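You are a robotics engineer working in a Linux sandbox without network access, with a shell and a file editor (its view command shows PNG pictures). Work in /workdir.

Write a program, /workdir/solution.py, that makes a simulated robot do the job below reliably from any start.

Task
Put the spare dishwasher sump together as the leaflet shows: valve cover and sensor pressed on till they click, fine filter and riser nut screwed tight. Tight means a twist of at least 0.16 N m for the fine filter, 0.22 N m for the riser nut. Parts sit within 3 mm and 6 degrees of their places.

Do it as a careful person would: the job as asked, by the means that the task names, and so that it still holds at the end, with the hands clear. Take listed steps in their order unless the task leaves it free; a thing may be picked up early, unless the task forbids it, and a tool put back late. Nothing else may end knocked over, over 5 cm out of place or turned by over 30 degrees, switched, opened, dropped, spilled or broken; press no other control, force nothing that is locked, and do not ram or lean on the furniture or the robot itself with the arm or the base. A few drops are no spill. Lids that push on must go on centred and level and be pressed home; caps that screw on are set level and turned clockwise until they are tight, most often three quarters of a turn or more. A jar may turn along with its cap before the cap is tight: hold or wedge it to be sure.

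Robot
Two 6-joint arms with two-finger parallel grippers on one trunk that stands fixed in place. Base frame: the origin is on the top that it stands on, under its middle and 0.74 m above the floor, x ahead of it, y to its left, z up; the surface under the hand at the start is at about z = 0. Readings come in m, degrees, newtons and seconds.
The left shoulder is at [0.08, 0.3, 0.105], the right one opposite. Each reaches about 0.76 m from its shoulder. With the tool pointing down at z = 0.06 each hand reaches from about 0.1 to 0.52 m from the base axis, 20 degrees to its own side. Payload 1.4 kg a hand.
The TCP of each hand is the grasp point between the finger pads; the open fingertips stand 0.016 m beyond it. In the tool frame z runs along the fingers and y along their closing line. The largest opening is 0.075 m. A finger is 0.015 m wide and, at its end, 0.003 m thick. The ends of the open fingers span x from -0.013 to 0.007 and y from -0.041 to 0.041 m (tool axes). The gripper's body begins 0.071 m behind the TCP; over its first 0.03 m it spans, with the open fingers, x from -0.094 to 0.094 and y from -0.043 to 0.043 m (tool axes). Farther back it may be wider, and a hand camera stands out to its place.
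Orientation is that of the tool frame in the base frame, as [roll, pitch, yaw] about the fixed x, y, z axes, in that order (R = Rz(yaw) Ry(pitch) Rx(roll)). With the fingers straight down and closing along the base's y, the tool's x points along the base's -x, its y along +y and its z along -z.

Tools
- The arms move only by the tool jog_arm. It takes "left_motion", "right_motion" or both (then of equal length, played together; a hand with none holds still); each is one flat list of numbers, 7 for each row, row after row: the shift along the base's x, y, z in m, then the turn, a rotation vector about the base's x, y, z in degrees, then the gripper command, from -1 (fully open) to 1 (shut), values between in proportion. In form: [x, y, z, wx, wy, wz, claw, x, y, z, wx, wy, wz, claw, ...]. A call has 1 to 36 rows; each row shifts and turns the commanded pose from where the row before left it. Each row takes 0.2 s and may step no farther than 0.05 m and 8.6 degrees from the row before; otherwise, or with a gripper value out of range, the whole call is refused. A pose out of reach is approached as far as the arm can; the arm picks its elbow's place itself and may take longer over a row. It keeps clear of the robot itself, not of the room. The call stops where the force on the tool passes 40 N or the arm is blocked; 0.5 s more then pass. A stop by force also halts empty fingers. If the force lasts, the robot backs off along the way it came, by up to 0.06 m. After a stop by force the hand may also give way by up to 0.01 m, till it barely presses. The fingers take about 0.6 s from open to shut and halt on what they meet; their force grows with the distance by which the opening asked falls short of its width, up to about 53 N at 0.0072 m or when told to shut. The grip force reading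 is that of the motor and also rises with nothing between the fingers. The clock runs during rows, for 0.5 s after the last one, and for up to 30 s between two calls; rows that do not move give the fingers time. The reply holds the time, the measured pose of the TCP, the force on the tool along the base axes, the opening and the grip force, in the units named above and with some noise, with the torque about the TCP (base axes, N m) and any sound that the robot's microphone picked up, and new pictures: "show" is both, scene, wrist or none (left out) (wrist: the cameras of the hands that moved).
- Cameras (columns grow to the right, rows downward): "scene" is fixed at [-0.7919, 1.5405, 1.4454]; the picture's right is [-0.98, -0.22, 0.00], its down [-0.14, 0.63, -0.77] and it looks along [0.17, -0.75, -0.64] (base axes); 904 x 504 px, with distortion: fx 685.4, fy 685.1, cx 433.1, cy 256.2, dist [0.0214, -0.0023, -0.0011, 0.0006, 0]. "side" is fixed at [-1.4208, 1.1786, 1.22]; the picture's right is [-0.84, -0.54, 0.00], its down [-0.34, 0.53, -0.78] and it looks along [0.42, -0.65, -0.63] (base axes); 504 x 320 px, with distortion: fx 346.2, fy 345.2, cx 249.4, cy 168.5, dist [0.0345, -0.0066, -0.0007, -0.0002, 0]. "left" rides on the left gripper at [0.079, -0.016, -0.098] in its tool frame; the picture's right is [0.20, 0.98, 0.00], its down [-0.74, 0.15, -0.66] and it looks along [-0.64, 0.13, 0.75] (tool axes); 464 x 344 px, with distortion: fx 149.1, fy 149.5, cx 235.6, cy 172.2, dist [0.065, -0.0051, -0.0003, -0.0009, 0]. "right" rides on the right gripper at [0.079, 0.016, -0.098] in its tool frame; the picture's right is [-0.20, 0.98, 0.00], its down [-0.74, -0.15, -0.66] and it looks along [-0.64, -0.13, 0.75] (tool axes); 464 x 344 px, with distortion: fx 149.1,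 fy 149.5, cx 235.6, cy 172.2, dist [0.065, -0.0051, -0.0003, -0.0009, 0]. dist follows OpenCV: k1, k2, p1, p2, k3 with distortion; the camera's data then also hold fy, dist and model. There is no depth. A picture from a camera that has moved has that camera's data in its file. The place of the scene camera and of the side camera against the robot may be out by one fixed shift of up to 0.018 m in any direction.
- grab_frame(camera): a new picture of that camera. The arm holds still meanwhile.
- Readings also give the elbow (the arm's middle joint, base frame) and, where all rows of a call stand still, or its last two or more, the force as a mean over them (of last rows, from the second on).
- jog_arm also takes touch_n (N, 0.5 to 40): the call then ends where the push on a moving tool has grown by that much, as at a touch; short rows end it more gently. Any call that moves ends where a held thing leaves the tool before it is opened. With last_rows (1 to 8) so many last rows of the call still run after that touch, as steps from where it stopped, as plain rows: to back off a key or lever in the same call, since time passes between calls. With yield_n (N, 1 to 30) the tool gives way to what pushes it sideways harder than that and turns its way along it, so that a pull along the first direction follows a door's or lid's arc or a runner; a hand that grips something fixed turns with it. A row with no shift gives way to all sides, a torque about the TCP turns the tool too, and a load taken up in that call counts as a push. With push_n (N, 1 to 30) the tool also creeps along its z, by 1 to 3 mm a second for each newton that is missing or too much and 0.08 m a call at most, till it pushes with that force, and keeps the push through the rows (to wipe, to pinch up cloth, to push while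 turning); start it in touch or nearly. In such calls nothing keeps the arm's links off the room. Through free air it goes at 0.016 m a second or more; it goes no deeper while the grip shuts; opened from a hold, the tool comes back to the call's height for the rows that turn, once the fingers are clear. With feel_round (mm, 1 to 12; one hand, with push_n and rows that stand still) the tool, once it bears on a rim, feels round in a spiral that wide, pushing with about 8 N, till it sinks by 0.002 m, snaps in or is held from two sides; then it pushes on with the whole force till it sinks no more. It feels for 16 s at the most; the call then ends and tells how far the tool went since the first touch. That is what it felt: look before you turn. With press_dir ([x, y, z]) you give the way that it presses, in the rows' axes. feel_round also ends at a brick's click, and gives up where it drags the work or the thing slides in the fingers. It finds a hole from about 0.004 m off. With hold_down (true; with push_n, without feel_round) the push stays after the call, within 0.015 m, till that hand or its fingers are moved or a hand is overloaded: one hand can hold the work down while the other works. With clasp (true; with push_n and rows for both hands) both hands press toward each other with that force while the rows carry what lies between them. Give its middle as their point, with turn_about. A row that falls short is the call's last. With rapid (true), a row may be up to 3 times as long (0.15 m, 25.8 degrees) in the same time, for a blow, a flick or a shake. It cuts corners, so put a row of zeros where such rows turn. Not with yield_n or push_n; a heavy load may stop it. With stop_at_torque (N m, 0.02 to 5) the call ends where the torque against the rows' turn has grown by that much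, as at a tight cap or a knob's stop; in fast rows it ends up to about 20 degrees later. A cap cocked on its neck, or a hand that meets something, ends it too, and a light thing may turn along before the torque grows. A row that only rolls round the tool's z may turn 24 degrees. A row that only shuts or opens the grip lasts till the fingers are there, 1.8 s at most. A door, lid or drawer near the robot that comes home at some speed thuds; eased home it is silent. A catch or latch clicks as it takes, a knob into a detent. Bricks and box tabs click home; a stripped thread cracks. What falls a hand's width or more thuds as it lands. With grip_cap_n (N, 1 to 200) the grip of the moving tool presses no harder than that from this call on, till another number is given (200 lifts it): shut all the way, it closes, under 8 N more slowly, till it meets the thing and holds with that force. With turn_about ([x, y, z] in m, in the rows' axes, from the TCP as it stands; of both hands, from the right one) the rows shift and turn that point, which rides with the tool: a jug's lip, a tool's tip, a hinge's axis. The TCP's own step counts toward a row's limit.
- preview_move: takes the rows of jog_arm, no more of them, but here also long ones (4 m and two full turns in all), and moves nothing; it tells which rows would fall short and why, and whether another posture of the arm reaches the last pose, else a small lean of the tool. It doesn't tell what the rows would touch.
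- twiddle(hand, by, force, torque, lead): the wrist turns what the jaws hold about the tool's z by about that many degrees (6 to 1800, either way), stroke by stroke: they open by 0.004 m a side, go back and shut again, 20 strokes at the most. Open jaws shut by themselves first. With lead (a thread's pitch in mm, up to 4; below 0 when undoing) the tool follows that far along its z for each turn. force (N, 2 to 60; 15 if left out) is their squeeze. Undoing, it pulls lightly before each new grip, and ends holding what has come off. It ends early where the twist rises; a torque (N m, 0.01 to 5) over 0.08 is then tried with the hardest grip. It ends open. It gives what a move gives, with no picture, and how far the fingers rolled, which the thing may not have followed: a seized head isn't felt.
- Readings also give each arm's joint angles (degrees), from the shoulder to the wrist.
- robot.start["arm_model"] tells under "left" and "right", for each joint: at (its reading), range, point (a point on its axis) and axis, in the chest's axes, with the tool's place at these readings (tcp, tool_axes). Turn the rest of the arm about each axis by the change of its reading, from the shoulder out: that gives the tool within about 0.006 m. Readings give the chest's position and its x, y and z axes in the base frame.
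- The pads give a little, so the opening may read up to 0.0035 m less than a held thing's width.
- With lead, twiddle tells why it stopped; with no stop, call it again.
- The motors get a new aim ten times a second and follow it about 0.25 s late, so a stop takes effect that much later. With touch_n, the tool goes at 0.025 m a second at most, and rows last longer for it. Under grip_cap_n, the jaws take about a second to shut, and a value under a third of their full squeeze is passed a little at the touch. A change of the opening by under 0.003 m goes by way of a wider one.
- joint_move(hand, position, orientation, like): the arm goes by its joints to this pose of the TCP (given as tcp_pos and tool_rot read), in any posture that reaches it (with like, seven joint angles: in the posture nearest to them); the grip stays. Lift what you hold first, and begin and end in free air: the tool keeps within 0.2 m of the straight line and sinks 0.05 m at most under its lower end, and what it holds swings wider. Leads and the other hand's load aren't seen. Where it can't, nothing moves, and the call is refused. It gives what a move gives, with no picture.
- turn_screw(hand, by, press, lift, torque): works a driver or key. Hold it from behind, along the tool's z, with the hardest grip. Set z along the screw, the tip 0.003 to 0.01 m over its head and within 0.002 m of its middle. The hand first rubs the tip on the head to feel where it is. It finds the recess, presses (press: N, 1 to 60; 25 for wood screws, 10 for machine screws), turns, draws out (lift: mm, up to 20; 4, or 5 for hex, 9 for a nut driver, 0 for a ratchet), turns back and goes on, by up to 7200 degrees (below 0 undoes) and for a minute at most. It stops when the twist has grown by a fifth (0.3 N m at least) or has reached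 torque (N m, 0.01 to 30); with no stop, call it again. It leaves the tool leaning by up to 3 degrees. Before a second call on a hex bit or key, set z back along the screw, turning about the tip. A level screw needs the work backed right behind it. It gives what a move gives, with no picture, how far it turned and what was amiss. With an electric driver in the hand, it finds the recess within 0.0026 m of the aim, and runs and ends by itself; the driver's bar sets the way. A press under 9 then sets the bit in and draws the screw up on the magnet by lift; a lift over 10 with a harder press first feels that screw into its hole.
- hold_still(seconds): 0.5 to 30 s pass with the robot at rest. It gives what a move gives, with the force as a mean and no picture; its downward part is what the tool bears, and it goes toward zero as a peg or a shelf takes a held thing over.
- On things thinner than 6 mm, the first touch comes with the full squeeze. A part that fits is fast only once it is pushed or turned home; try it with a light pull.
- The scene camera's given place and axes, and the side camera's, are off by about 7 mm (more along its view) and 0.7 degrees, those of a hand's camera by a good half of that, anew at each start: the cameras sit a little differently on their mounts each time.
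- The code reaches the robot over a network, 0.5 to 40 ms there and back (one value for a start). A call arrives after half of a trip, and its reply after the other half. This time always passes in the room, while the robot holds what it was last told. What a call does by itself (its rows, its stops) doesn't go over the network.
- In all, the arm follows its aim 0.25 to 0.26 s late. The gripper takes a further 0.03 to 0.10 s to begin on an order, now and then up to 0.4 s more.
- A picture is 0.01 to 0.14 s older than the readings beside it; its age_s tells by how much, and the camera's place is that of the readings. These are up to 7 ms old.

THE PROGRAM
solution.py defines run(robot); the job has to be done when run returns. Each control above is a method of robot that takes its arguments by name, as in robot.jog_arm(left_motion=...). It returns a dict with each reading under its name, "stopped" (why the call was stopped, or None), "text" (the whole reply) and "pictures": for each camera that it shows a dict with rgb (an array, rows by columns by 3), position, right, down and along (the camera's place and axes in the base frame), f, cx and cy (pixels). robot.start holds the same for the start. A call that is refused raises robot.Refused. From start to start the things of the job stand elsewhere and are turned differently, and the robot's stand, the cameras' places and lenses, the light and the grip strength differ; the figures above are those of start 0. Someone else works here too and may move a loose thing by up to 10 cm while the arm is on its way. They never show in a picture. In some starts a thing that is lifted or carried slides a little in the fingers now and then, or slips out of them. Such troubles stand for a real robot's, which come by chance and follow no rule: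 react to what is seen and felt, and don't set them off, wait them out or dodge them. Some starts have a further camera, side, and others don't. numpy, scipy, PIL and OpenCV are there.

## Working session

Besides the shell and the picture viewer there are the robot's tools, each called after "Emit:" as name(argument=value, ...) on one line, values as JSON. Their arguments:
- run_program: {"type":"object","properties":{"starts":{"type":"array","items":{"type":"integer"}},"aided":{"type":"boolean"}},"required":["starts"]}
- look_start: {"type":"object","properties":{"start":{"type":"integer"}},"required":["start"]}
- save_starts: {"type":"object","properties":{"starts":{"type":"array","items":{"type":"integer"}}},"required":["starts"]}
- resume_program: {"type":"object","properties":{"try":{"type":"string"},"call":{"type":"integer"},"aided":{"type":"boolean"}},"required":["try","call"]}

Start 0 reads:
t: 0.0
left_tcp_pos: [0.3968, 0.2971, 0.1138]
left_tool_rot: [-179.8, -1.4, 179.9]
left_contact_force: [-0.1, -0.3, 0.0]
left_wrist_torque: [0.01, 0.02, 0.0]
left_grip_width: 0.075
left_grip_force: 0.0
left_joint angles: [0.4, 25.7, 0.0, 75.7, 80.0, 89.8, 0.3]
left_elbow: [0.1951, 0.2989, 0.343]
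right_tcp_pos: [0.3877, -0.2209, 0.1214]
right_tool_rot: [-179.8, -1.8, -180.0]
right_contact_force: [1.1, 0.1, -0.5]
right_wrist_torque: [0.03, 0.0, -0.04]
right_grip_width: 0.075
right_grip_force: 0.0
right_joint angles: [12.0, 26.0, 0.0, 73.7, 82.1, 89.9, 11.9]
right_elbow: [0.1929, -0.2721, 0.3419]
chest position: [-0.0001, 0.0002, 0.1051]
chest axes: [[1.0, 0.0, 0.0], [0.0, 1.0, 0.0], [0.0, 0.0, 1.0]]
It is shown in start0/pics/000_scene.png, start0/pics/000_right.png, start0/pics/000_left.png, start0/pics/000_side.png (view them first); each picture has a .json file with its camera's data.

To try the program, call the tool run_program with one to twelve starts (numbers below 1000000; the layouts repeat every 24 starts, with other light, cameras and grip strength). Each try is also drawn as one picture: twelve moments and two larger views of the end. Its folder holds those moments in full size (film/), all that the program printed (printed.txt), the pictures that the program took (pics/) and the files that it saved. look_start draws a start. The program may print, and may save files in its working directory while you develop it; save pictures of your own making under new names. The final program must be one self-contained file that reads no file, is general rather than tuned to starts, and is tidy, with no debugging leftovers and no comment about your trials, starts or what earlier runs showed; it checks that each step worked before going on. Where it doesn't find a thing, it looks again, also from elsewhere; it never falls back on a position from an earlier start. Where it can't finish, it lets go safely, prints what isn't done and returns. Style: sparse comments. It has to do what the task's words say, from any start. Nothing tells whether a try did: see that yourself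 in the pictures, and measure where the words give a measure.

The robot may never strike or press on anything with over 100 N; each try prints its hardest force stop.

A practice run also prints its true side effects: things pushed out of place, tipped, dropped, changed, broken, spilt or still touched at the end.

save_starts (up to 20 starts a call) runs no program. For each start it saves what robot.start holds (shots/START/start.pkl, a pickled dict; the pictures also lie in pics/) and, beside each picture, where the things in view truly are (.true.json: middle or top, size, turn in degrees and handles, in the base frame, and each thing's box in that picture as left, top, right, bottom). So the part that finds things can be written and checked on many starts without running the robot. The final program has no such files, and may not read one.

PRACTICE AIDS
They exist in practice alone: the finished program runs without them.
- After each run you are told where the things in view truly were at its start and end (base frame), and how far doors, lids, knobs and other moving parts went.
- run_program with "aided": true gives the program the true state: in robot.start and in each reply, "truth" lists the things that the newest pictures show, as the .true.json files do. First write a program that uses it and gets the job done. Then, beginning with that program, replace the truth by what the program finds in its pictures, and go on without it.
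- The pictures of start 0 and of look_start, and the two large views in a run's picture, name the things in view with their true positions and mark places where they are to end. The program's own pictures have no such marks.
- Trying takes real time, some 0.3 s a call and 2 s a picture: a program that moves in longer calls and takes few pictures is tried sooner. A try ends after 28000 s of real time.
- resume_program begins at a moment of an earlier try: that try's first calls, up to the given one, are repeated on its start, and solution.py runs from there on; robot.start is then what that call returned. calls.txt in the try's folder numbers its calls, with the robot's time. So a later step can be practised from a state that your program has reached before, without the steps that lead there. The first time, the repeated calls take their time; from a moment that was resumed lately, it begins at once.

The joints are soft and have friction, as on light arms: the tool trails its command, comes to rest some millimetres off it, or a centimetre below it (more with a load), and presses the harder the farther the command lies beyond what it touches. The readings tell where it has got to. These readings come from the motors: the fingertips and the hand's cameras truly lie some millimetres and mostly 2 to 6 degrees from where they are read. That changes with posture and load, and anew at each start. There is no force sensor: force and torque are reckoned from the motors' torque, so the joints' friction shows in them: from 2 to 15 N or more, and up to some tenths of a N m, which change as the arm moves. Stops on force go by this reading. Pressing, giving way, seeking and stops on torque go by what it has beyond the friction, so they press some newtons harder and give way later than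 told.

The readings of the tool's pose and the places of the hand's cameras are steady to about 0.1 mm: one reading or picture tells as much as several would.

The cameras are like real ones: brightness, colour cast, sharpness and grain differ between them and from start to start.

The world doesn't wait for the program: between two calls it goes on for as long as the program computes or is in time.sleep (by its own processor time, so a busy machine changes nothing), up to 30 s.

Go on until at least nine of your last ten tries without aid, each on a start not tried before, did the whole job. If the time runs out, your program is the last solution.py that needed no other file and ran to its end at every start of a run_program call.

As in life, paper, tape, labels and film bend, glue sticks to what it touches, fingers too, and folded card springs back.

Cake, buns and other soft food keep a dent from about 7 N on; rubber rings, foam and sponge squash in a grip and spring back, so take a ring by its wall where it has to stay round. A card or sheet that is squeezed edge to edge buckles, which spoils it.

```bash
cd /workdir; ls -laR . | head -60; cat start0/pics/*.json; nproc; free -g; python3 -c "import numpy, scipy, cv2, PIL; print(numpy.__version__, scipy.__version__, cv2.__version__, PIL.__version__)"; python3 --version; pip list 2>/dev/null
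```

```text
.:
total 16
drwxr-xr-x  4 agent agent 4096 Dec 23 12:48 .
drwxr-xr-x 22 root  root  4096 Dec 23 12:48 ..
drwxr-xr-x  2 agent agent 4096 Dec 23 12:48 pics
drwxr-xr-x  3 agent agent 4096 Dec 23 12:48 start0

./pics:
total 8
drwxr-xr-x 2 agent agent 4096 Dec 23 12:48 .
drwxr-xr-x 4 agent agent 4096 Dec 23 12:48 ..

./start0:
total 12
drwxr-xr-x 3 agent agent 4096 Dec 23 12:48 .
drwxr-xr-x 4 agent agent 4096 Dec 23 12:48 ..
drwxr-xr-x 2 agent agent 4096 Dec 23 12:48 pics

./start0/pics:
total 1584
drwxr-xr-x 2 agent agent   4096 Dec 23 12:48 .
drwxr-xr-x 3 agent agent   4096 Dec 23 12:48 ..
-rw-r--r-- 1 agent agent    274 Jan  1  1970 000_left.json
-rw-r--r-- 1 agent agent 251266 Jan  1  1970 000_left.png
-rw-r--r-- 1 agent agent    278 Jan  1  1970 000_right.json
-rw-r--r-- 1 agent agent 263504 Jan  1  1970 000_right.png
-rw-r--r-- 1 agent agent    279 Jan  1  1970 000_scene.json
-rw-r--r-- 1 agent agent 791446 Jan  1  1970 000_scene.png
-rw-r--r-- 1 agent agent    278 Jan  1  1970 000_side.json
-rw-r--r-- 1 agent agent 279695 Jan  1  1970 000_side.png
{"position": [0.3211, 0.2814, 0.2135], "right": [-0.2022, 0.9794, 0.0013], "down": [0.7544, 0.1549, 0.638], "along": [0.6245, 0.13, -0.7701], "f": 149.1, "cx": 235.6, "cy": 172.2, "fy": 149.5, "dist": [0.065, -0.0051, -0.0003, -0.0009, 0], "model": "radial", "age_s": 0.037}{"position": [0.3117, -0.2051, 0.221], "right": [0.2023, 0.9792, -0.0098], "down": [0.7585, -0.1503, 0.6341], "along": [0.6195, -0.1358, -0.7732], "f": 149.1, "cx": 235.6, "cy": 172.2, "fy": 149.5, "dist": [0.065, -0.0051, -0.0003, -0.0009, 0], "model": "radial", "age_s": 0.04}{"position": [-0.7919, 1.5405, 1.4454], "right": [-0.9762, -0.2171, 0.0], "down": [-0.1393, 0.6265, -0.7669], "along": [0.1665, -0.7486, -0.6418], "f": 685.4, "cx": 433.1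, "cy": 256.2, "fy": 685.1, "dist": [0.0214, -0.0023, -0.0011, 0.0006, 0], "model": "radial", "age_s": 0.034}{"position": [-1.4208, 1.1786, 1.22], "right": [-0.8392, -0.5438, 0.0], "down": [-0.3419, 0.5276, -0.7776], "along": [0.4229, -0.6526, -0.6287], "f": 346.2, "cx": 249.4, "cy": 168.5, "fy": 345.2, "dist": [0.0345, -0.0066, -0.0007, -0.0002, 0], "model": "radial", "age_s": 0.031}2
               total        used        free      shared  buff/cache   available
Mem:               3           0           3           0           0           3
Swap:              0           0           0
2.3.5 1.16.1 4.12.0 12.3.0
Python 3.13.15
```

View /workdir/start0/pics/000_scene.png

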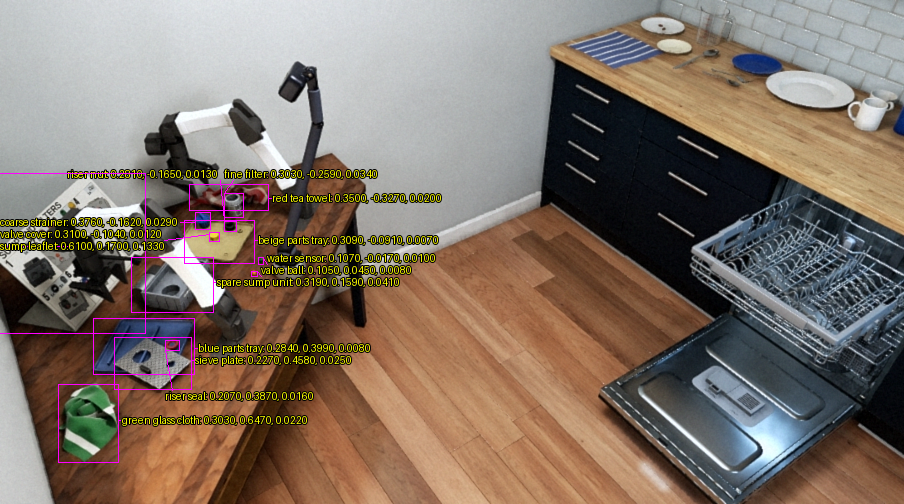

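View /workdir/start0/pics/000_right.png

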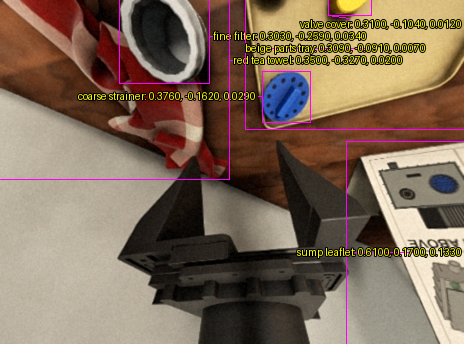

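View /workdir/start0/pics/000_left.png

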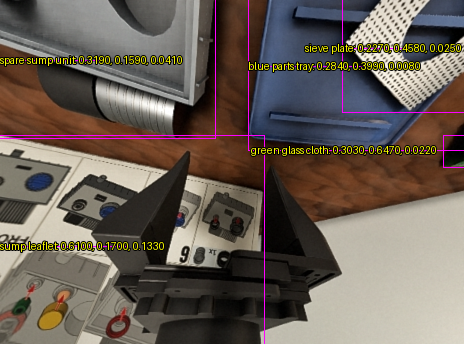

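View /workdir/start0/pics/000_side.png

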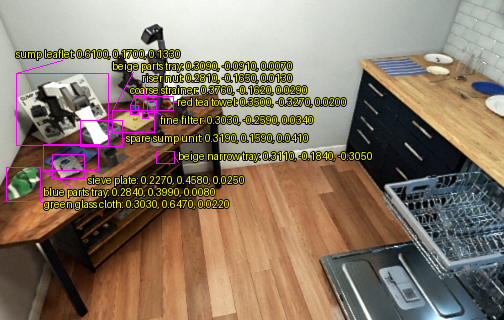

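Emit:
save_starts(starts=[0,1,2,3,4,5,6,7,8,9,10,11])

```text
shots/0: start.pkl, pics/000_scene.true.json, pics/000_right.true.json, pics/000_left.true.json, pics/000_side.true.json
shots/1: start.pkl, pics/000_scene.true.json, pics/000_right.true.json, pics/000_left.true.json, pics/000_side.true.json
shots/2: start.pkl, pics/000_scene.true.json, pics/000_right.true.json, pics/000_left.true.json, pics/000_side.true.json
shots/3: start.pkl, pics/000_scene.true.json, pics/000_right.true.json, pics/000_left.true.json, pics/000_side.true.json
shots/4: start.pkl, pics/000_scene.true.json, pics/000_right.true.json, pics/000_left.true.json, pics/000_side.true.json
shots/5: start.pkl, pics/000_scene.true.json, pics/000_right.true.json, pics/000_left.true.json, pics/000_side.true.json
shots/6: start.pkl, pics/000_scene.true.json, pics/000_right.true.json, pics/000_left.true.json, pics/000_side.true.json
shots/7: start.pkl, pics/000_scene.true.json, pics/000_right.true.json, pics/000_left.true.json, pics/000_side.true.json
shots/8: start.pkl, pics/000_scene.true.json, pics/000_right.true.json, pics/000_left.true.json, pics/000_side.true.json
shots/9: start.pkl, pics/000_scene.true.json, pics/000_right.true.json, pics/000_left.true.json, pics/000_side.true.json
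shots/10: start.pkl, pics/000_scene.true.json, pics/000_right.true.json, pics/000_left.true.json, pics/000_side.true.json
shots/11: start.pkl, pics/000_scene.true.json, pics/000_right.true.json, pics/000_left.true.json, pics/000_side.true.json
```

Emit:
look_start(start=1)

```text
t: 0.0
left_tcp_pos: [0.3967, 0.2969, 0.1193]
left_tool_rot: [-179.8, -1.6, 180.0]
left_contact_force: [0.8, 0.0, -0.1]
left_wrist_torque: [0.0, 0.04, -0.03]
left_grip_width: 0.0749
left_grip_force: 0.0
left_joint angles: [0.4, 25.9, 0.0, 74.3, 81.3, 89.8, 0.3]
left_elbow: [0.1952, 0.2989, 0.3431]
right_tcp_pos: [0.2991, -0.2436, 0.1258]
right_tool_rot: [-179.8, -1.3, 180.0]
right_contact_force: [0.7, 0.6, 0.2]
right_wrist_torque: [-0.03, 0.03, -0.01]
right_grip_width: 0.0749
right_grip_force: 0.1
right_joint angles: [11.3, 4.8, 0.0, 99.6, 76.9, 89.9, 11.3]
right_elbow: [0.1009, -0.2921, 0.3681]
chest position: [-0.0002, 0.0002, 0.105]
chest axes: [[1.0, 0.0, 0.0], [0.0, 1.0, 0.0], [0.0, 0.0, 1.0]]
pictures: runs/002_start1/pics/000_scene.png, runs/002_start1/pics/000_right.png, runs/002_start1/pics/000_left.png, runs/002_start1/pics/000_side.png
```

```bash
cd /workdir; ls -R shots/0 runs; cat shots/0/pics/000_scene.true.json; echo; python3 -c "
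import pickle
d=pickle.load(open('shots/0/start.pkl','rb'))
for k,v in d.items():
    if k=='pictures':
        for c,p in v.items(): print(c,{a:(b if a!='rgb' else b.shape) for a,b in p.items()})
    else: print(k,':',v)
"
```

```text
runs:
002_start1

runs/002_start1:
pics

runs/002_start1/pics:
000_left.json
000_left.png
000_right.json
000_right.png
000_scene.json
000_scene.png
000_side.json
000_side.png

shots/0:
pics
start.pkl

shots/0/pics:
000_left.json
000_left.png
000_left.true.json
000_right.json
000_right.png
000_right.true.json
000_scene.json
000_scene.png
000_scene.true.json
000_side.json
000_side.png
000_side.true.json
{"time_s": 0.0, "things": [{"name": "spare sump unit", "centre": [0.319, 0.159, 0.041], "size": [0.19, 0.204, 0.081], "yaw": -91.0, "tilt": 0, "foot_top_z": [0.0, 0.081], "box": [131, 257, 213, 312]}, {"name": "valve ball", "centre": [0.105, 0.045, 0.008], "size": [0.016, 0.016, 0.016], "yaw": -162.0, "tilt": 0, "foot_top_z": [0.0, 0.016], "box": [251, 271, 257, 276]}, {"name": "riser seal", "centre": [0.207, 0.387, 0.016], "size": [0.034, 0.034, 0.009], "yaw": -81.0, "tilt": 0, "foot_top_z": [0.012, 0.021], "box": [165, 340, 179, 350]}, {"name": "sieve plate", "centre": [0.227, 0.458, 0.025], "size": [0.174, 0.114, 0.02], "yaw": 161.0, "tilt": 1, "foot_top_z": [0.013, 0.038], "box": [114, 337, 191, 389]}, {"name": "coarse strainer", "centre": [0.376, -0.162, 0.029], "size": [0.05, 0.05, 0.05], "yaw": 140.0, "tilt": 0, "foot_top_z": [0.004, 0.054], "box": [195, 212, 210, 229]}, {"name": "valve cover", "centre": [0.31, -0.104, 0.012], "size": [0.03, 0.03, 0.016], "yaw": 136.0, "tilt": 0, "foot_top_z": [0.004, 0.021], "box": [209, 232, 219, 241]}, {"name": "water sensor", "centre": [0.107, -0.017, 0.01], "size": [0.016, 0.016, 0.019], "yaw": -61.0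, "tilt": 0, "foot_top_z": [0.0, 0.019], "box": [258, 257, 263, 264]}, {"name": "fine filter", "centre": [0.303, -0.259, 0.034], "size": [0.059, 0.059, 0.068], "yaw": -104.0, "tilt": 0, "foot_top_z": [0.0, 0.068], "box": [224, 193, 243, 217]}, {"name": "riser nut", "centre": [0.281, -0.165, 0.013], "size": [0.038, 0.038, 0.018], "yaw": 38.0, "tilt": 0, "foot_top_z": [0.004, 0.022], "box": [224, 221, 236, 231]}, {"name": "red tea towel", "centre": [0.35, -0.327, 0.02], "corners": [[0.236, -0.38, 0.001], [0.459, -0.361, 0.009], [0.485, -0.268, 0.002], [0.226, -0.326, 0.001]], "top_z": 0.065, "own_corners": [[0.226, -0.326, 0.001], [0.316, -0.373, 0.001], [0.474, -0.258, 0.001], [0.396, -0.364, 0.02]], "lies_open": 0.19, "box": [189, 184, 268, 210]}, {"name": "blue parts tray", "centre": [0.284, 0.399, 0.008], "size": [0.2, 0.22, 0.016], "yaw": -81.0, "tilt": 0, "foot_top_z": [0.0, 0.016], "box": [93, 318, 194, 374]}, {"name": "beige parts tray", "centre": [0.309, -0.091, 0.007], "size": [0.2, 0.22, 0.014], "yaw": -88.0, "tilt": 0, "foot_top_z": [0.0, 0.014], "box": [184, 220, 254, 263]}, {"name": "sump leaflet", "centre": [0.61, 0.17, 0.133], "size": [0.42, 0.193, 0.265], "yaw": -91.0, "tilt": 0, "foot_top_z": [0.0, 0.265], "box": [-8, 173, 145, 333]}, {"name": "green glass cloth", "centre": [0.303, 0.647, 0.022], "corners": [[0.32, 0.573, 0.01], [0.384, 0.617, 0.008], [0.238, 0.773, 0.001], [0.21, 0.688, 0.003]], "top_z": 0.058, "own_corners": [[0.358, 0.699, 0.007], [0.318, 0.6, 0.001], [0.367, 0.617, 0.032], [0.238, 0.773, 0.001]], "lies_open": 0.25, "box": [58, 384, 118, 462]}, {"name": "beige narrow tray", "centre": [0.311, -0.184, -0.305], "size": [0.16, 0.3, 0.015], "yaw": -90.0, "tilt": 0, "foot_top_z": [-0.313, -0.298]}]}
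stopped : None
text : t: 0.0
left_tcp_pos: [0.3968, 0.2971, 0.1138]
left_tool_rot: [-179.8, -1.4, 179.9]
left_contact_force: [-0.1, -0.3, 0.0]
left_wrist_torque: [0.01, 0.02, 0.0]
left_grip_width: 0.075
left_grip_force: 0.0
left_joint angles: [0.4, 25.7, 0.0, 75.7, 80.0, 89.8, 0.3]
left_elbow: [0.1951, 0.2989, 0.343]
right_tcp_pos: [0.3877, -0.2209, 0.1214]
right_tool_rot: [-179.8, -1.8, -180.0]
right_contact_force: [1.1, 0.1, -0.5]
right_wrist_torque: [0.03, 0.0, -0.04]
right_grip_width: 0.075
right_grip_force: 0.0
right_joint angles: [12.0, 26.0, 0.0, 73.7, 82.1, 89.9, 11.9]
right_elbow: [0.1929, -0.2721, 0.3419]
chest position: [-0.0001, 0.0002, 0.1051]
chest axes: [[1.0, 0.0, 0.0], [0.0, 1.0, 0.0], [0.0, 0.0, 1.0]]
t : 0.0
left_tcp_pos : [0.3968, 0.2971, 0.1138]
left_tool_rot : [-179.8, -1.4, 179.9]
left_contact_force : [-0.1, -0.3, 0.0]
left_wrist_torque : [0.01, 0.02, 0.0]
left_grip_width : 0.075
left_grip_force : 0.0
left_joint angles : [0.4, 25.7, 0.0, 75.7, 80.0, 89.8, 0.3]
left_elbow : [0.1951, 0.2989, 0.343]
right_tcp_pos : [0.3877, -0.2209, 0.1214]
right_tool_rot : [-179.8, -1.8, -180.0]
right_contact_force : [1.1, 0.1, -0.5]
right_wrist_torque : [0.03, 0.0, -0.04]
right_grip_width : 0.075
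right_grip_force : 0.0
right_joint angles : [12.0, 26.0, 0.0, 73.7, 82.1, 89.9, 11.9]
right_elbow : [0.1929, -0.2721, 0.3419]
chest position : [-0.0001, 0.0002, 0.1051]
chest axes : [[1.0, 0.0, 0.0], [0.0, 1.0, 0.0], [0.0, 0.0, 1.0]]
scene {'position': array([-0.7919,  1.5405,  1.4454]), 'right': array([-0.9762, -0.2171,  0.    ]), 'down': array([-0.1393,  0.6265, -0.7669]), 'along': array([ 0.1665, -0.7486, -0.6418]), 'f': 685.4, 'cx': 433.1, 'cy': 256.2, 'fy': 685.1, 'dist': array([ 0.0214, -0.0023, -0.0011,  0.0006,  0.    ]), 'model': 'radial', 'age_s': 0.034, 'rgb': (504, 904, 3)}
right {'position': array([ 0.3117, -0.2051,  0.221 ]), 'right': array([ 0.2023,  0.9792, -0.0098]), 'down': array([ 0.7585, -0.1503,  0.6341]), 'along': array([ 0.6195, -0.1358, -0.7732]), 'f': 149.1, 'cx': 235.6, 'cy': 172.2, 'fy': 149.5, 'dist': array([ 0.065 , -0.0051, -0.0003, -0.0009,  0.    ]), 'model': 'radial', 'age_s': 0.04, 'rgb': (344, 464, 3)}
left {'position': array([0.3211, 0.2814, 0.2135]), 'right': array([-0.2022,  0.9794,  0.0013]), 'down': array([0.7544, 0.1549, 0.638 ]), 'along': array([ 0.6245,  0.13  , -0.7701]), 'f': 149.1, 'cx': 235.6, 'cy': 172.2, 'fy': 149.5, 'dist': array([ 0.065 , -0.0051, -0.0003, -0.0009,  0.    ]), 'model': 'radial', 'age_s': 0.037, 'rgb': (344, 464, 3)}
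side {'position': array([-1.4208,  1.1786,  1.22  ]), 'right': array([-0.8392, -0.5438,  0.    ]), 'down': array([-0.3419,  0.5276, -0.7776]), 'along': array([ 0.4229, -0.6526, -0.6287]), 'f': 346.2, 'cx': 249.4, 'cy': 168.5, 'fy': 345.2, 'dist': array([ 0.0345, -0.0066, -0.0007, -0.0002,  0.    ]), 'model': 'radial', 'age_s': 0.031, 'rgb': (320, 504, 3)}
arm_model : {'left': {'at': [0.36, 25.74, 0.0, 75.7, 79.97, 89.75, 0.28], 'range': [[-148.0, 173.0], [-88.0, 118.0], [0.0, 0.0], [2.0, 175.0], [-88.0, 88.0], [2.0, 178.0], [-118.0, 118.0]], 'point': [[0.06, 0.3, -0.0409], [0.08, 0.2999, 0.0], [0.08, 0.2999, 0.0], [0.1946, 0.2991, 0.2378], [0.4467, 0.2976, 0.2481], [0.4843, 0.2974, 0.1731], [0.444, 0.2975, 0.1388]], 'axis': [[0.0, 0.0, -1.0], [0.0062, 1.0, 0.0], [0.0, 0.0, 0.0], [0.0062, 1.0, 0.0], [0.0062, 1.0, 0.0], [0.9997, -0.0062, -0.0245], [0.0245, 0.0042, 0.9997]], 'slides': [False, False, False, False, False, False, False], 'tcp': [0.3968, 0.297, 0.0089], 'tool_axes': [[-0.9997, 0.0013, 0.0245], [0.0012, 1.0, -0.0042], [-0.0245, -0.0042, -0.9997]]}, 'right': {'at': [11.97, 26.02, 0.0, 73.68, 82.06, 89.88, 11.95], 'range': [[-148.0, 173.0], [-88.0, 118.0], [0.0, 0.0], [2.0, 175.0], [-88.0, 88.0], [2.0, 178.0], [-118.0, 118.0]], 'point': [[0.06, -0.3, -0.0409], [0.0796, -0.2958, 0.0], [0.0796, -0.2958, 0.0], [0.1929, -0.2718, 0.2373], [0.439, -0.2196, 0.2551], [0.4754, -0.212, 0.1799], [0.4357, -0.2203, 0.1459]], 'axis': [[0.0, 0.0, 1.0], [-0.2073, 0.9783, 0.0], [0.0, 0.0, 0.0], [-0.2073, 0.9783, 0.0], [-0.2073, 0.9783, 0.0], [-0.9778, -0.2072, 0.0308], [-0.0306, -0.0042, -0.9995]], 'slides': [False, False, False, False, False, False, False], 'tcp': [0.3877, -0.2209, 0.0163], 'tool_axes': [[-0.9995, -0.0003, 0.0306], [-0.0004, 1.0, -0.0042], [-0.0306, -0.0042, -0.9995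]]}}
```

View /workdir/runs/002_start1/pics/000_scene.png

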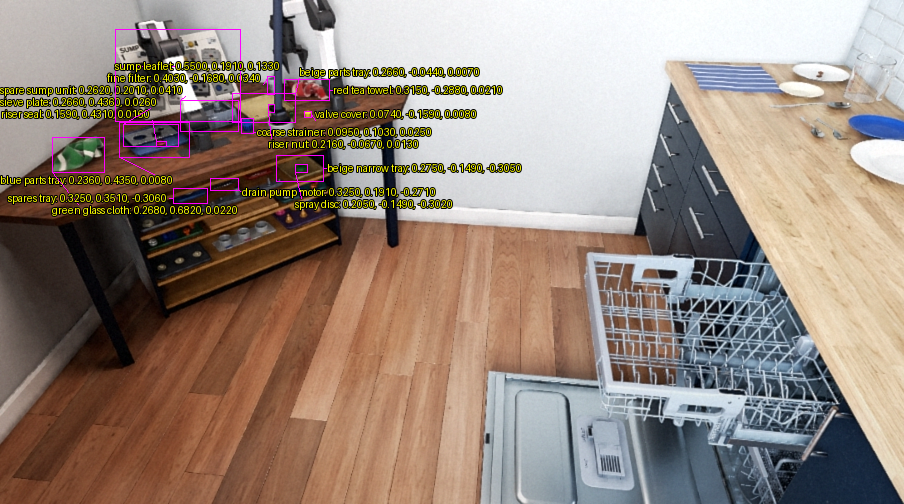

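Emit:
save_starts(starts=[12,13,14,15,16,17,18,19,20,21,22,23,24,25,26,27,28,29])

```text
shots/12: start.pkl, pics/000_scene.true.json, pics/000_right.true.json, pics/000_left.true.json, pics/000_side.true.json
shots/13: start.pkl, pics/000_scene.true.json, pics/000_right.true.json, pics/000_left.true.json, pics/000_side.true.json
shots/14: start.pkl, pics/000_scene.true.json, pics/000_right.true.json, pics/000_left.true.json, pics/000_side.true.json
shots/15: start.pkl, pics/000_scene.true.json, pics/000_right.true.json, pics/000_left.true.json, pics/000_side.true.json
shots/16: start.pkl, pics/000_scene.true.json, pics/000_right.true.json, pics/000_left.true.json, pics/000_side.true.json
shots/17: start.pkl, pics/000_scene.true.json, pics/000_right.true.json, pics/000_left.true.json, pics/000_side.true.json
shots/18: start.pkl, pics/000_scene.true.json, pics/000_right.true.json, pics/000_left.true.json, pics/000_side.true.json
shots/19: start.pkl, pics/000_scene.true.json, pics/000_right.true.json, pics/000_left.true.json, pics/000_side.true.json
shots/20: start.pkl, pics/000_scene.true.json, pics/000_right.true.json, pics/000_left.true.json, pics/000_side.true.json
shots/21: start.pkl, pics/000_scene.true.json, pics/000_right.true.json, pics/000_left.true.json, pics/000_side.true.json
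shots/22: start.pkl, pics/000_scene.true.json, pics/000_right.true.json, pics/000_left.true.json, pics/000_side.true.json
shots/23: start.pkl, pics/000_scene.true.json, pics/000_right.true.json, pics/000_left.true.json, pics/000_side.true.json
shots/24: start.pkl, pics/000_scene.true.json, pics/000_right.true.json, pics/000_left.true.json, pics/000_side.true.json
shots/25: start.pkl, pics/000_scene.true.json, pics/000_right.true.json, pics/000_left.true.json, pics/000_side.true.json
shots/26: start.pkl, pics/000_scene.true.json, pics/000_right.true.json, pics/000_left.true.json, pics/000_side.true.json
shots/27: start.pkl, pics/000_scene.true.json, pics/000_right.true.json, pics/000_left.true.json, pics/000_side.true.json
shots/28: start.pkl, pics/000_scene.true.json, pics/000_right.true.json, pics/000_left.true.json, pics/000_side.true.json
shots/29: start.pkl, pics/000_scene.true.json, pics/000_right.true.json, pics/000_left.true.json, pics/000_side.true.json
```

```bash
cd /workdir; cat > tabulate.py <<'E'
import json,glob,pickle,sys
import numpy as np
names=['spare sump unit','valve ball','riser seal','sieve plate','coarse strainer','valve cover','water sensor','fine filter','riser nut','blue parts tray','beige parts tray','sump leaflet']
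for s in range(30):
    T={}
    for f in glob.glob(f'shots/{s}/pics/*.true.json'):
        for t in json.load(open(f))['things']: T[t['name']]=t
    d=pickle.load(open(f'shots/{s}/start.pkl','rb'))
    print('==',s,list(d['pictures']),d['left_tcp_pos'],d['right_tcp_pos'],d['chest position'], {k:(v['rgb'].shape,v['f']) for k,v in d['pictures'].items()})
    for n in names:
        if n in T: t=T[n]; print('   ',n,t['centre'],t['size'],t['yaw'],t['tilt'])
    print('    other',[n for n in T if n not in names])
E
python3 tabulate.py | head -150
```

```text
== 0 ['scene', 'right', 'left', 'side'] [0.3968, 0.2971, 0.1138] [0.3877, -0.2209, 0.1214] [-0.0001, 0.0002, 0.1051] {'scene': ((504, 904, 3), 685.4), 'right': ((344, 464, 3), 149.1), 'left': ((344, 464, 3), 149.1), 'side': ((320, 504, 3), 346.2)}
    spare sump unit [0.319, 0.159, 0.041] [0.19, 0.204, 0.081] -91.0 0
    valve ball [0.105, 0.045, 0.008] [0.016, 0.016, 0.016] -162.0 0
    riser seal [0.207, 0.387, 0.016] [0.034, 0.034, 0.009] -81.0 0
    sieve plate [0.227, 0.458, 0.025] [0.174, 0.114, 0.02] 161.0 1
    coarse strainer [0.376, -0.162, 0.029] [0.05, 0.05, 0.05] 140.0 0
    valve cover [0.31, -0.104, 0.012] [0.03, 0.03, 0.016] 136.0 0
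    water sensor [0.107, -0.017, 0.01] [0.016, 0.016, 0.019] -61.0 0
    fine filter [0.303, -0.259, 0.034] [0.059, 0.059, 0.068] -104.0 0
    riser nut [0.281, -0.165, 0.013] [0.038, 0.038, 0.018] 38.0 0
    blue parts tray [0.284, 0.399, 0.008] [0.2, 0.22, 0.016] -81.0 0
    beige parts tray [0.309, -0.091, 0.007] [0.2, 0.22, 0.014] -88.0 0
    sump leaflet [0.61, 0.17, 0.133] [0.42, 0.193, 0.265] -91.0 0
    other ['red tea towel', 'green glass cloth', 'beige narrow tray']
== 1 ['scene', 'right', 'left', 'side'] [0.3967, 0.2969, 0.1193] [0.2991, -0.2436, 0.1258] [-0.0002, 0.0002, 0.105] {'scene': ((504, 904, 3), 591.1), 'right': ((344, 464, 3), 149.1), 'left': ((344, 464, 3), 149.1), 'side': ((320, 504, 3), 344.5)}
    spare sump unit [0.262, 0.201, 0.041] [0.19, 0.204, 0.081] -87.0 0
    riser seal [0.159, 0.431, 0.016] [0.034, 0.034, 0.009] -87.0 0
    sieve plate [0.266, 0.436, 0.026] [0.174, 0.114, 0.02] -87.0 0
    coarse strainer [0.095, 0.103, 0.025] [0.05, 0.05, 0.05] -132.0 0
    valve cover [0.074, -0.159, 0.008] [0.03, 0.03, 0.016] -21.0 0
    fine filter [0.403, -0.168, 0.034] [0.059, 0.059, 0.068] -110.0 0
    riser nut [0.216, -0.067, 0.013] [0.038, 0.038, 0.018] -144.0 0
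    blue parts tray [0.236, 0.435, 0.008] [0.2, 0.22, 0.016] -87.0 0
    beige parts tray [0.266, -0.044, 0.007] [0.2, 0.22, 0.014] -90.0 0
    sump leaflet [0.55, 0.191, 0.133] [0.42, 0.193, 0.265] -90.0 0
    other ['red tea towel', 'green glass cloth', 'drain pump motor', 'spares tray', 'beige narrow tray', 'spray disc']
== 2 ['scene', 'right', 'left', 'side'] [0.3979, 0.2967, 0.1024] [0.3876, -0.2207, 0.1249] [0.0001, 0.0, 0.1051] {'scene': ((504, 904, 3), 314.2), 'right': ((344, 464, 3), 149.1), 'left': ((344, 464, 3), 149.1), 'side': ((320, 504, 3), 365.4)}
    spare sump unit [0.295, 0.152, 0.041] [0.19, 0.204, 0.081] -95.0 0
    valve ball [0.442, -0.138, 0.008] [0.016, 0.016, 0.016] 137.0 0
    sieve plate [0.32, 0.49, 0.025] [0.174, 0.114, 0.02] -146.0 5
    coarse strainer [0.351, -0.259, 0.025] [0.05, 0.05, 0.05] -27.0 0
    valve cover [0.151, -0.032, 0.008] [0.03, 0.03, 0.016] -59.0 0
    water sensor [0.243, -0.035, 0.014] [0.016, 0.016, 0.019] 90.0 0
    fine filter [0.363, -0.027, 0.038] [0.059, 0.059, 0.068] -90.0 0
    riser nut [0.101, -0.131, 0.009] [0.038, 0.038, 0.018] -39.0 0
    blue parts tray [0.273, 0.398, 0.008] [0.2, 0.22, 0.016] -90.0 0
    beige parts tray [0.301, -0.079, 0.007] [0.2, 0.22, 0.014] -90.0 0
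    sump leaflet [0.586, 0.156, 0.133] [0.42, 0.193, 0.265] -90.0 0
    other ['red tea towel', 'green glass cloth', 'beige narrow tray']
== 3 ['scene', 'right', 'left', 'side'] [0.3969, 0.2967, 0.1158] [0.386, -0.2206, 0.1229] [0.0001, 0.0, 0.1051] {'scene': ((504, 904, 3), 351.3), 'right': ((344, 464, 3), 149.1), 'left': ((344, 464, 3), 149.1), 'side': ((320, 504, 3), 348.2)}
    spare sump unit [0.3, 0.156, 0.041] [0.19, 0.204, 0.081] -87.0 0
    valve ball [0.147, 0.078, 0.008] [0.016, 0.016, 0.016] 127.0 0
    riser seal [0.223, 0.39, 0.016] [0.034, 0.034, 0.009] -90.0 0
    sieve plate [0.389, 0.45, 0.025] [0.174, 0.114, 0.02] -70.0 4
    coarse strainer [0.438, -0.086, 0.025] [0.05, 0.05, 0.05] -138.0 0
    valve cover [0.256, -0.154, 0.012] [0.03, 0.03, 0.016] -170.0 0
    water sensor [0.417, -0.246, 0.01] [0.016, 0.016, 0.019] -166.0 0
    fine filter [0.363, -0.027, 0.038] [0.059, 0.059, 0.068] -90.0 0
    riser nut [0.078, -0.121, 0.009] [0.038, 0.038, 0.018] -123.0 0
    blue parts tray [0.301, 0.39, 0.008] [0.2, 0.22, 0.016] -90.0 0
    beige parts tray [0.301, -0.079, 0.007] [0.2, 0.22, 0.014] -90.0 0
    sump leaflet [0.586, 0.156, 0.133] [0.42, 0.193, 0.265] -90.0 0
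    other ['red tea towel', 'green glass cloth']
== 4 ['scene', 'right', 'left', 'side'] [0.399, 0.297, 0.1237] [0.2993, -0.2431, 0.1255] [0.0001, 0.0, 0.105] {'scene': ((504, 904, 3), 586.2), 'right': ((344, 464, 3), 149.1), 'left': ((344, 464, 3), 149.1), 'side': ((320, 504, 3), 342.2)}
    spare sump unit [0.287, 0.192, 0.041] [0.19, 0.204, 0.081] -87.0 0
    riser seal [0.194, 0.434, 0.016] [0.034, 0.034, 0.009] -82.0 0
    sieve plate [0.383, 0.496, 0.024] [0.174, 0.114, 0.02] -140.0 4
    coarse strainer [0.397, -0.183, 0.025] [0.05, 0.05, 0.05] -150.0 0
    fine filter [0.273, -0.096, 0.038] [0.059, 0.059, 0.068] -131.0 0
    riser nut [0.404, -0.045, 0.009] [0.038, 0.038, 0.018] 154.0 0
    blue parts tray [0.271, 0.446, 0.008] [0.2, 0.22, 0.016] -82.0 0
    beige parts tray [0.266, -0.044, 0.007] [0.2, 0.22, 0.014] -90.0 0
    sump leaflet [0.55, 0.191, 0.133] [0.42, 0.193, 0.265] -90.0 0
    other ['red tea towel', 'linen box', 'green glass cloth', 'drain pump motor', 'new impeller', 'spares tray', 'beige narrow tray']
== 5 ['scene', 'right', 'left', 'side'] [0.3974, 0.2984, 0.1042] [0.3881, -0.2207, 0.1212] [-0.0, 0.0, 0.1053] {'scene': ((504, 904, 3), 616.4), 'right': ((344, 464, 3), 149.1), 'left': ((344, 464, 3), 149.1), 'side': ((320, 504, 3), 388.6)}
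    spare sump unit [0.313, 0.155, 0.041] [0.19, 0.204, 0.081] -86.0 0
    valve ball [0.442, -0.06, 0.008] [0.016, 0.016, 0.016] -93.0 0
    riser seal [0.204, 0.382, 0.016] [0.034, 0.034, 0.009] -86.0 0
    sieve plate [0.311, 0.39, 0.026] [0.174, 0.114, 0.02] -86.0 0
    coarse strainer [0.101, 0.038, 0.025] [0.05, 0.05, 0.05] 145.0 0
    valve cover [0.413, -0.229, 0.008] [0.03, 0.03, 0.016] -144.0 0
    water sensor [0.04, -0.132, 0.01] [0.016, 0.016, 0.019] 134.0 0
    fine filter [0.244, -0.111, 0.038] [0.059, 0.059, 0.068] -56.0 0
    riser nut [0.089, -0.079, 0.009] [0.038, 0.038, 0.018] 117.0 0
    blue parts tray [0.281, 0.388, 0.008] [0.2, 0.22, 0.016] -86.0 0
    beige parts tray [0.305, -0.086, 0.007] [0.2, 0.22, 0.014] -97.0 0
    sump leaflet [0.599, 0.165, 0.133] [0.42, 0.193, 0.265] -93.0 0
    other ['red tea towel', 'green glass cloth', 'beige narrow tray', 'spray disc']
== 6 ['scene', 'right', 'left', 'side'] [0.3872, 0.2206, 0.1272] [0.159, -0.5415, 0.1257] [-0.0, 0.0001, 0.1049] {'scene': ((504, 904, 3), 697.3), 'right': ((344, 464, 3), 149.1), 'left': ((344, 464, 3), 149.1), 'side': ((320, 504, 3), 443.6)}
    spare sump unit [0.295, -0.202, 0.041] [0.19, 0.204, 0.081] -87.0 0
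    valve ball [0.096, -0.554, 0.008] [0.016, 0.016, 0.016] 93.0 0
    riser seal [0.223, 0.037, 0.016] [0.034, 0.034, 0.009] -90.0 0
    sieve plate [0.169, 0.111, 0.021] [0.174, 0.114, 0.02] 63.0 7
    coarse strainer [0.313, -0.582, 0.025] [0.05, 0.05, 0.05] 27.0 0
    valve cover [0.389, -0.615, 0.008] [0.03, 0.03, 0.016] -107.0 0
    fine filter [0.363, -0.381, 0.038] [0.059, 0.059, 0.068] -90.0 0
    riser nut [0.142, -0.429, 0.009] [0.038, 0.038, 0.018] 138.0 0
    blue parts tray [0.301, 0.037, 0.008] [0.2, 0.22, 0.016] -90.0 0
    beige parts tray [0.301, -0.433, 0.007] [0.2, 0.22, 0.014] -90.0 0
    other ['green glass cloth', 'red tea towel', 'spray disc']
== 7 ['scene', 'right', 'left', 'side'] [0.3972, 0.2972, 0.1164] [0.3874, -0.221, 0.124] [0.0002, 0.0001, 0.1051] {'scene': ((504, 904, 3), 608.8), 'right': ((344, 464, 3), 149.1), 'left': ((344, 464, 3), 149.1), 'side': ((320, 504, 3), 401.3)}
    spare sump unit [0.321, 0.152, 0.041] [0.19, 0.204, 0.081] -87.0 0
    valve ball [0.214, -0.132, 0.012] [0.016, 0.016, 0.016] -53.0 0
    riser seal [0.223, 0.39, 0.016] [0.034, 0.034, 0.009] -90.0 0
    sieve plate [0.301, 0.476, 0.025] [0.174, 0.114, 0.02] -139.0 5
    coarse strainer [0.394, -0.257, 0.025] [0.05, 0.05, 0.05] 163.0 0
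    valve cover [0.429, -0.18, 0.008] [0.03, 0.03, 0.016] 110.0 0
    water sensor [0.171, 0.05, 0.01] [0.016, 0.016, 0.019] 62.0 0
    fine filter [0.296, -0.098, 0.038] [0.059, 0.059, 0.068] -27.0 0
    riser nut [0.293, -0.239, 0.009] [0.038, 0.038, 0.018] -28.0 0
    blue parts tray [0.301, 0.39, 0.008] [0.2, 0.22, 0.016] -90.0 0
    beige parts tray [0.301, -0.079, 0.007] [0.2, 0.22, 0.014] -90.0 0
    sump leaflet [0.586, 0.156, 0.133] [0.42, 0.193, 0.265] -90.0 0
    other ['red tea towel', 'green glass cloth']
== 8 ['scene', 'right', 'left', 'side'] [0.3985, 0.297, 0.1124] [0.3881, -0.2206, 0.1208] [0.0001, -0.0, 0.1051] {'scene': ((504, 904, 3), 697.3), 'right': ((344, 464, 3), 149.1), 'left': ((344, 464, 3), 149.1), 'side': ((320, 504, 3), 378.1)}
    spare sump unit [0.315, 0.158, 0.041] [0.19, 0.204, 0.081] -88.0 0
    valve ball [0.185, 0.041, 0.008] [0.016, 0.016, 0.016] -67.0 0
    riser seal [0.215, 0.39, 0.016] [0.034, 0.034, 0.009] -88.0 0
    sieve plate [0.323, 0.393, 0.026] [0.174, 0.114, 0.02] -88.0 0
    coarse strainer [0.435, -0.115, 0.025] [0.05, 0.05, 0.05] -113.0 0
    valve cover [0.142, 0.066, 0.008] [0.03, 0.03, 0.016] 24.0 0
    water sensor [0.339, -0.224, 0.01] [0.016, 0.016, 0.019] -151.0 0
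    fine filter [0.327, -0.125, 0.038] [0.059, 0.059, 0.068] 133.0 0
    riser nut [0.15, -0.127, 0.009] [0.038, 0.038, 0.018] -64.0 0
    blue parts tray [0.293, 0.392, 0.008] [0.2, 0.22, 0.016] -88.0 0
    beige parts tray [0.299, -0.085, 0.007] [0.2, 0.22, 0.014] -91.0 0
    sump leaflet [0.586, 0.156, 0.133] [0.42, 0.193, 0.265] -90.0 0
    other ['red tea towel', 'green glass cloth', 'drain pump motor', 'spares tray']
== 9 ['scene', 'right', 'left', 'side'] [0.3971, 0.2969, 0.1137] [0.388, -0.2203, 0.12] [0.0, 0.0, 0.1052] {'scene': ((504, 904, 3), 686.2), 'right': ((344, 464, 3), 149.1), 'left': ((344, 464, 3), 149.1), 'side': ((320, 504, 3), 383.0)}
    spare sump unit [0.352, 0.191, 0.041] [0.19, 0.204, 0.081] -90.0 0
    riser seal [0.259, 0.426, 0.016] [0.034, 0.034, 0.009] -90.0 0
    sieve plate [0.305, 0.5, 0.026] [0.174, 0.114, 0.02] -40.0 1
    coarse strainer [0.344, -0.097, 0.029] [0.05, 0.05, 0.05] 139.0 0
    valve cover [0.382, -0.024, 0.012] [0.03, 0.03, 0.016] 175.0 0
    water sensor [0.182, -0.042, 0.01] [0.016, 0.016, 0.019] 100.0 180
    fine filter [0.338, -0.228, 0.034] [0.059, 0.059, 0.068] -94.0 0
    riser nut [0.165, -0.126, 0.009] [0.038, 0.038, 0.018] 30.0 0
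    blue parts tray [0.337, 0.426, 0.008] [0.2, 0.22, 0.016] -90.0 0
    beige parts tray [0.337, -0.044, 0.007] [0.2, 0.22, 0.014] -90.0 0
    sump leaflet [0.621, 0.191, 0.133] [0.42, 0.193, 0.265] -90.0 0
    other ['red tea towel', 'linen box', 'green glass cloth', 'drain pump motor', 'spares tray']
== 10 ['scene', 'right', 'left', 'side'] [0.3972, 0.2967, 0.1138] [0.3978, -0.2978, 0.1201] [-0.0001, 0.0, 0.105] {'scene': ((504, 904, 3), 620.3), 'right': ((344, 464, 3), 149.1), 'left': ((344, 464, 3), 149.1), 'side': ((320, 504, 3), 338.6)}
    spare sump unit [0.307, 0.01, 0.041] [0.19, 0.204, 0.081] -91.0 0
    valve ball [0.132, -0.126, 0.008] [0.016, 0.016, 0.016] 75.0 0
    riser seal [0.22, 0.247, 0.016] [0.034, 0.034, 0.009] -91.0 0
    sieve plate [0.328, 0.244, 0.026] [0.174, 0.114, 0.02] -91.0 0
    coarse strainer [0.348, -0.324, 0.029] [0.05, 0.05, 0.05] -19.0 0
    valve cover [0.323, -0.396, 0.008] [0.03, 0.03, 0.016] 175.0 0
    water sensor [0.145, -0.066, 0.01] [0.016, 0.016, 0.019] 86.0 0
    fine filter [0.374, -0.198, 0.038] [0.059, 0.059, 0.068] -97.0 0
    riser nut [0.224, -0.193, 0.013] [0.038, 0.038, 0.018] 132.0 0
    blue parts tray [0.298, 0.245, 0.008] [0.2, 0.22, 0.016] -91.0 0
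    beige parts tray [0.306, -0.243, 0.007] [0.2, 0.22, 0.014] -97.0 0
    sump leaflet [0.586, 0.014, 0.133] [0.42, 0.193, 0.265] -90.0 0
    other ['red tea towel', 'green glass cloth']
== 11 ['scene', 'right', 'left', 'side'] [0.3969, 0.2969, 0.113] [0.3885, -0.2206, 0.1203] [-0.0, 0.0001, 0.105] {'scene': ((504, 904, 3), 697.3), 'right': ((344, 464, 3), 149.1), 'left': ((344, 464, 3), 149.1), 'side': ((320, 504, 3), 401.1)}
    spare sump unit [0.352, 0.191, 0.041] [0.19, 0.204, 0.081] -90.0 0
    riser seal [0.259, 0.426, 0.016] [0.034, 0.034, 0.009] -90.0 0
    sieve plate [0.327, 0.513, 0.025] [0.174, 0.114, 0.02] -110.0 5
    coarse strainer [0.124, -0.097, 0.025] [0.05, 0.05, 0.05] 142.0 0Traceback (most recent call last):
  File "/workdir/tabulate.py", line 11, in <module>
    if n in T: t=T[n]; print('   ',n,t['centre'],t['size'],t['yaw'],t['tilt'])
                       ~~~~~^^^^^^^^^^^^^^^^^^^^^^^^^^^^^^^^^^^^^^^^^^^^^^^^^^
BrokenPipeError: [Errno 32] Broken pipe
```

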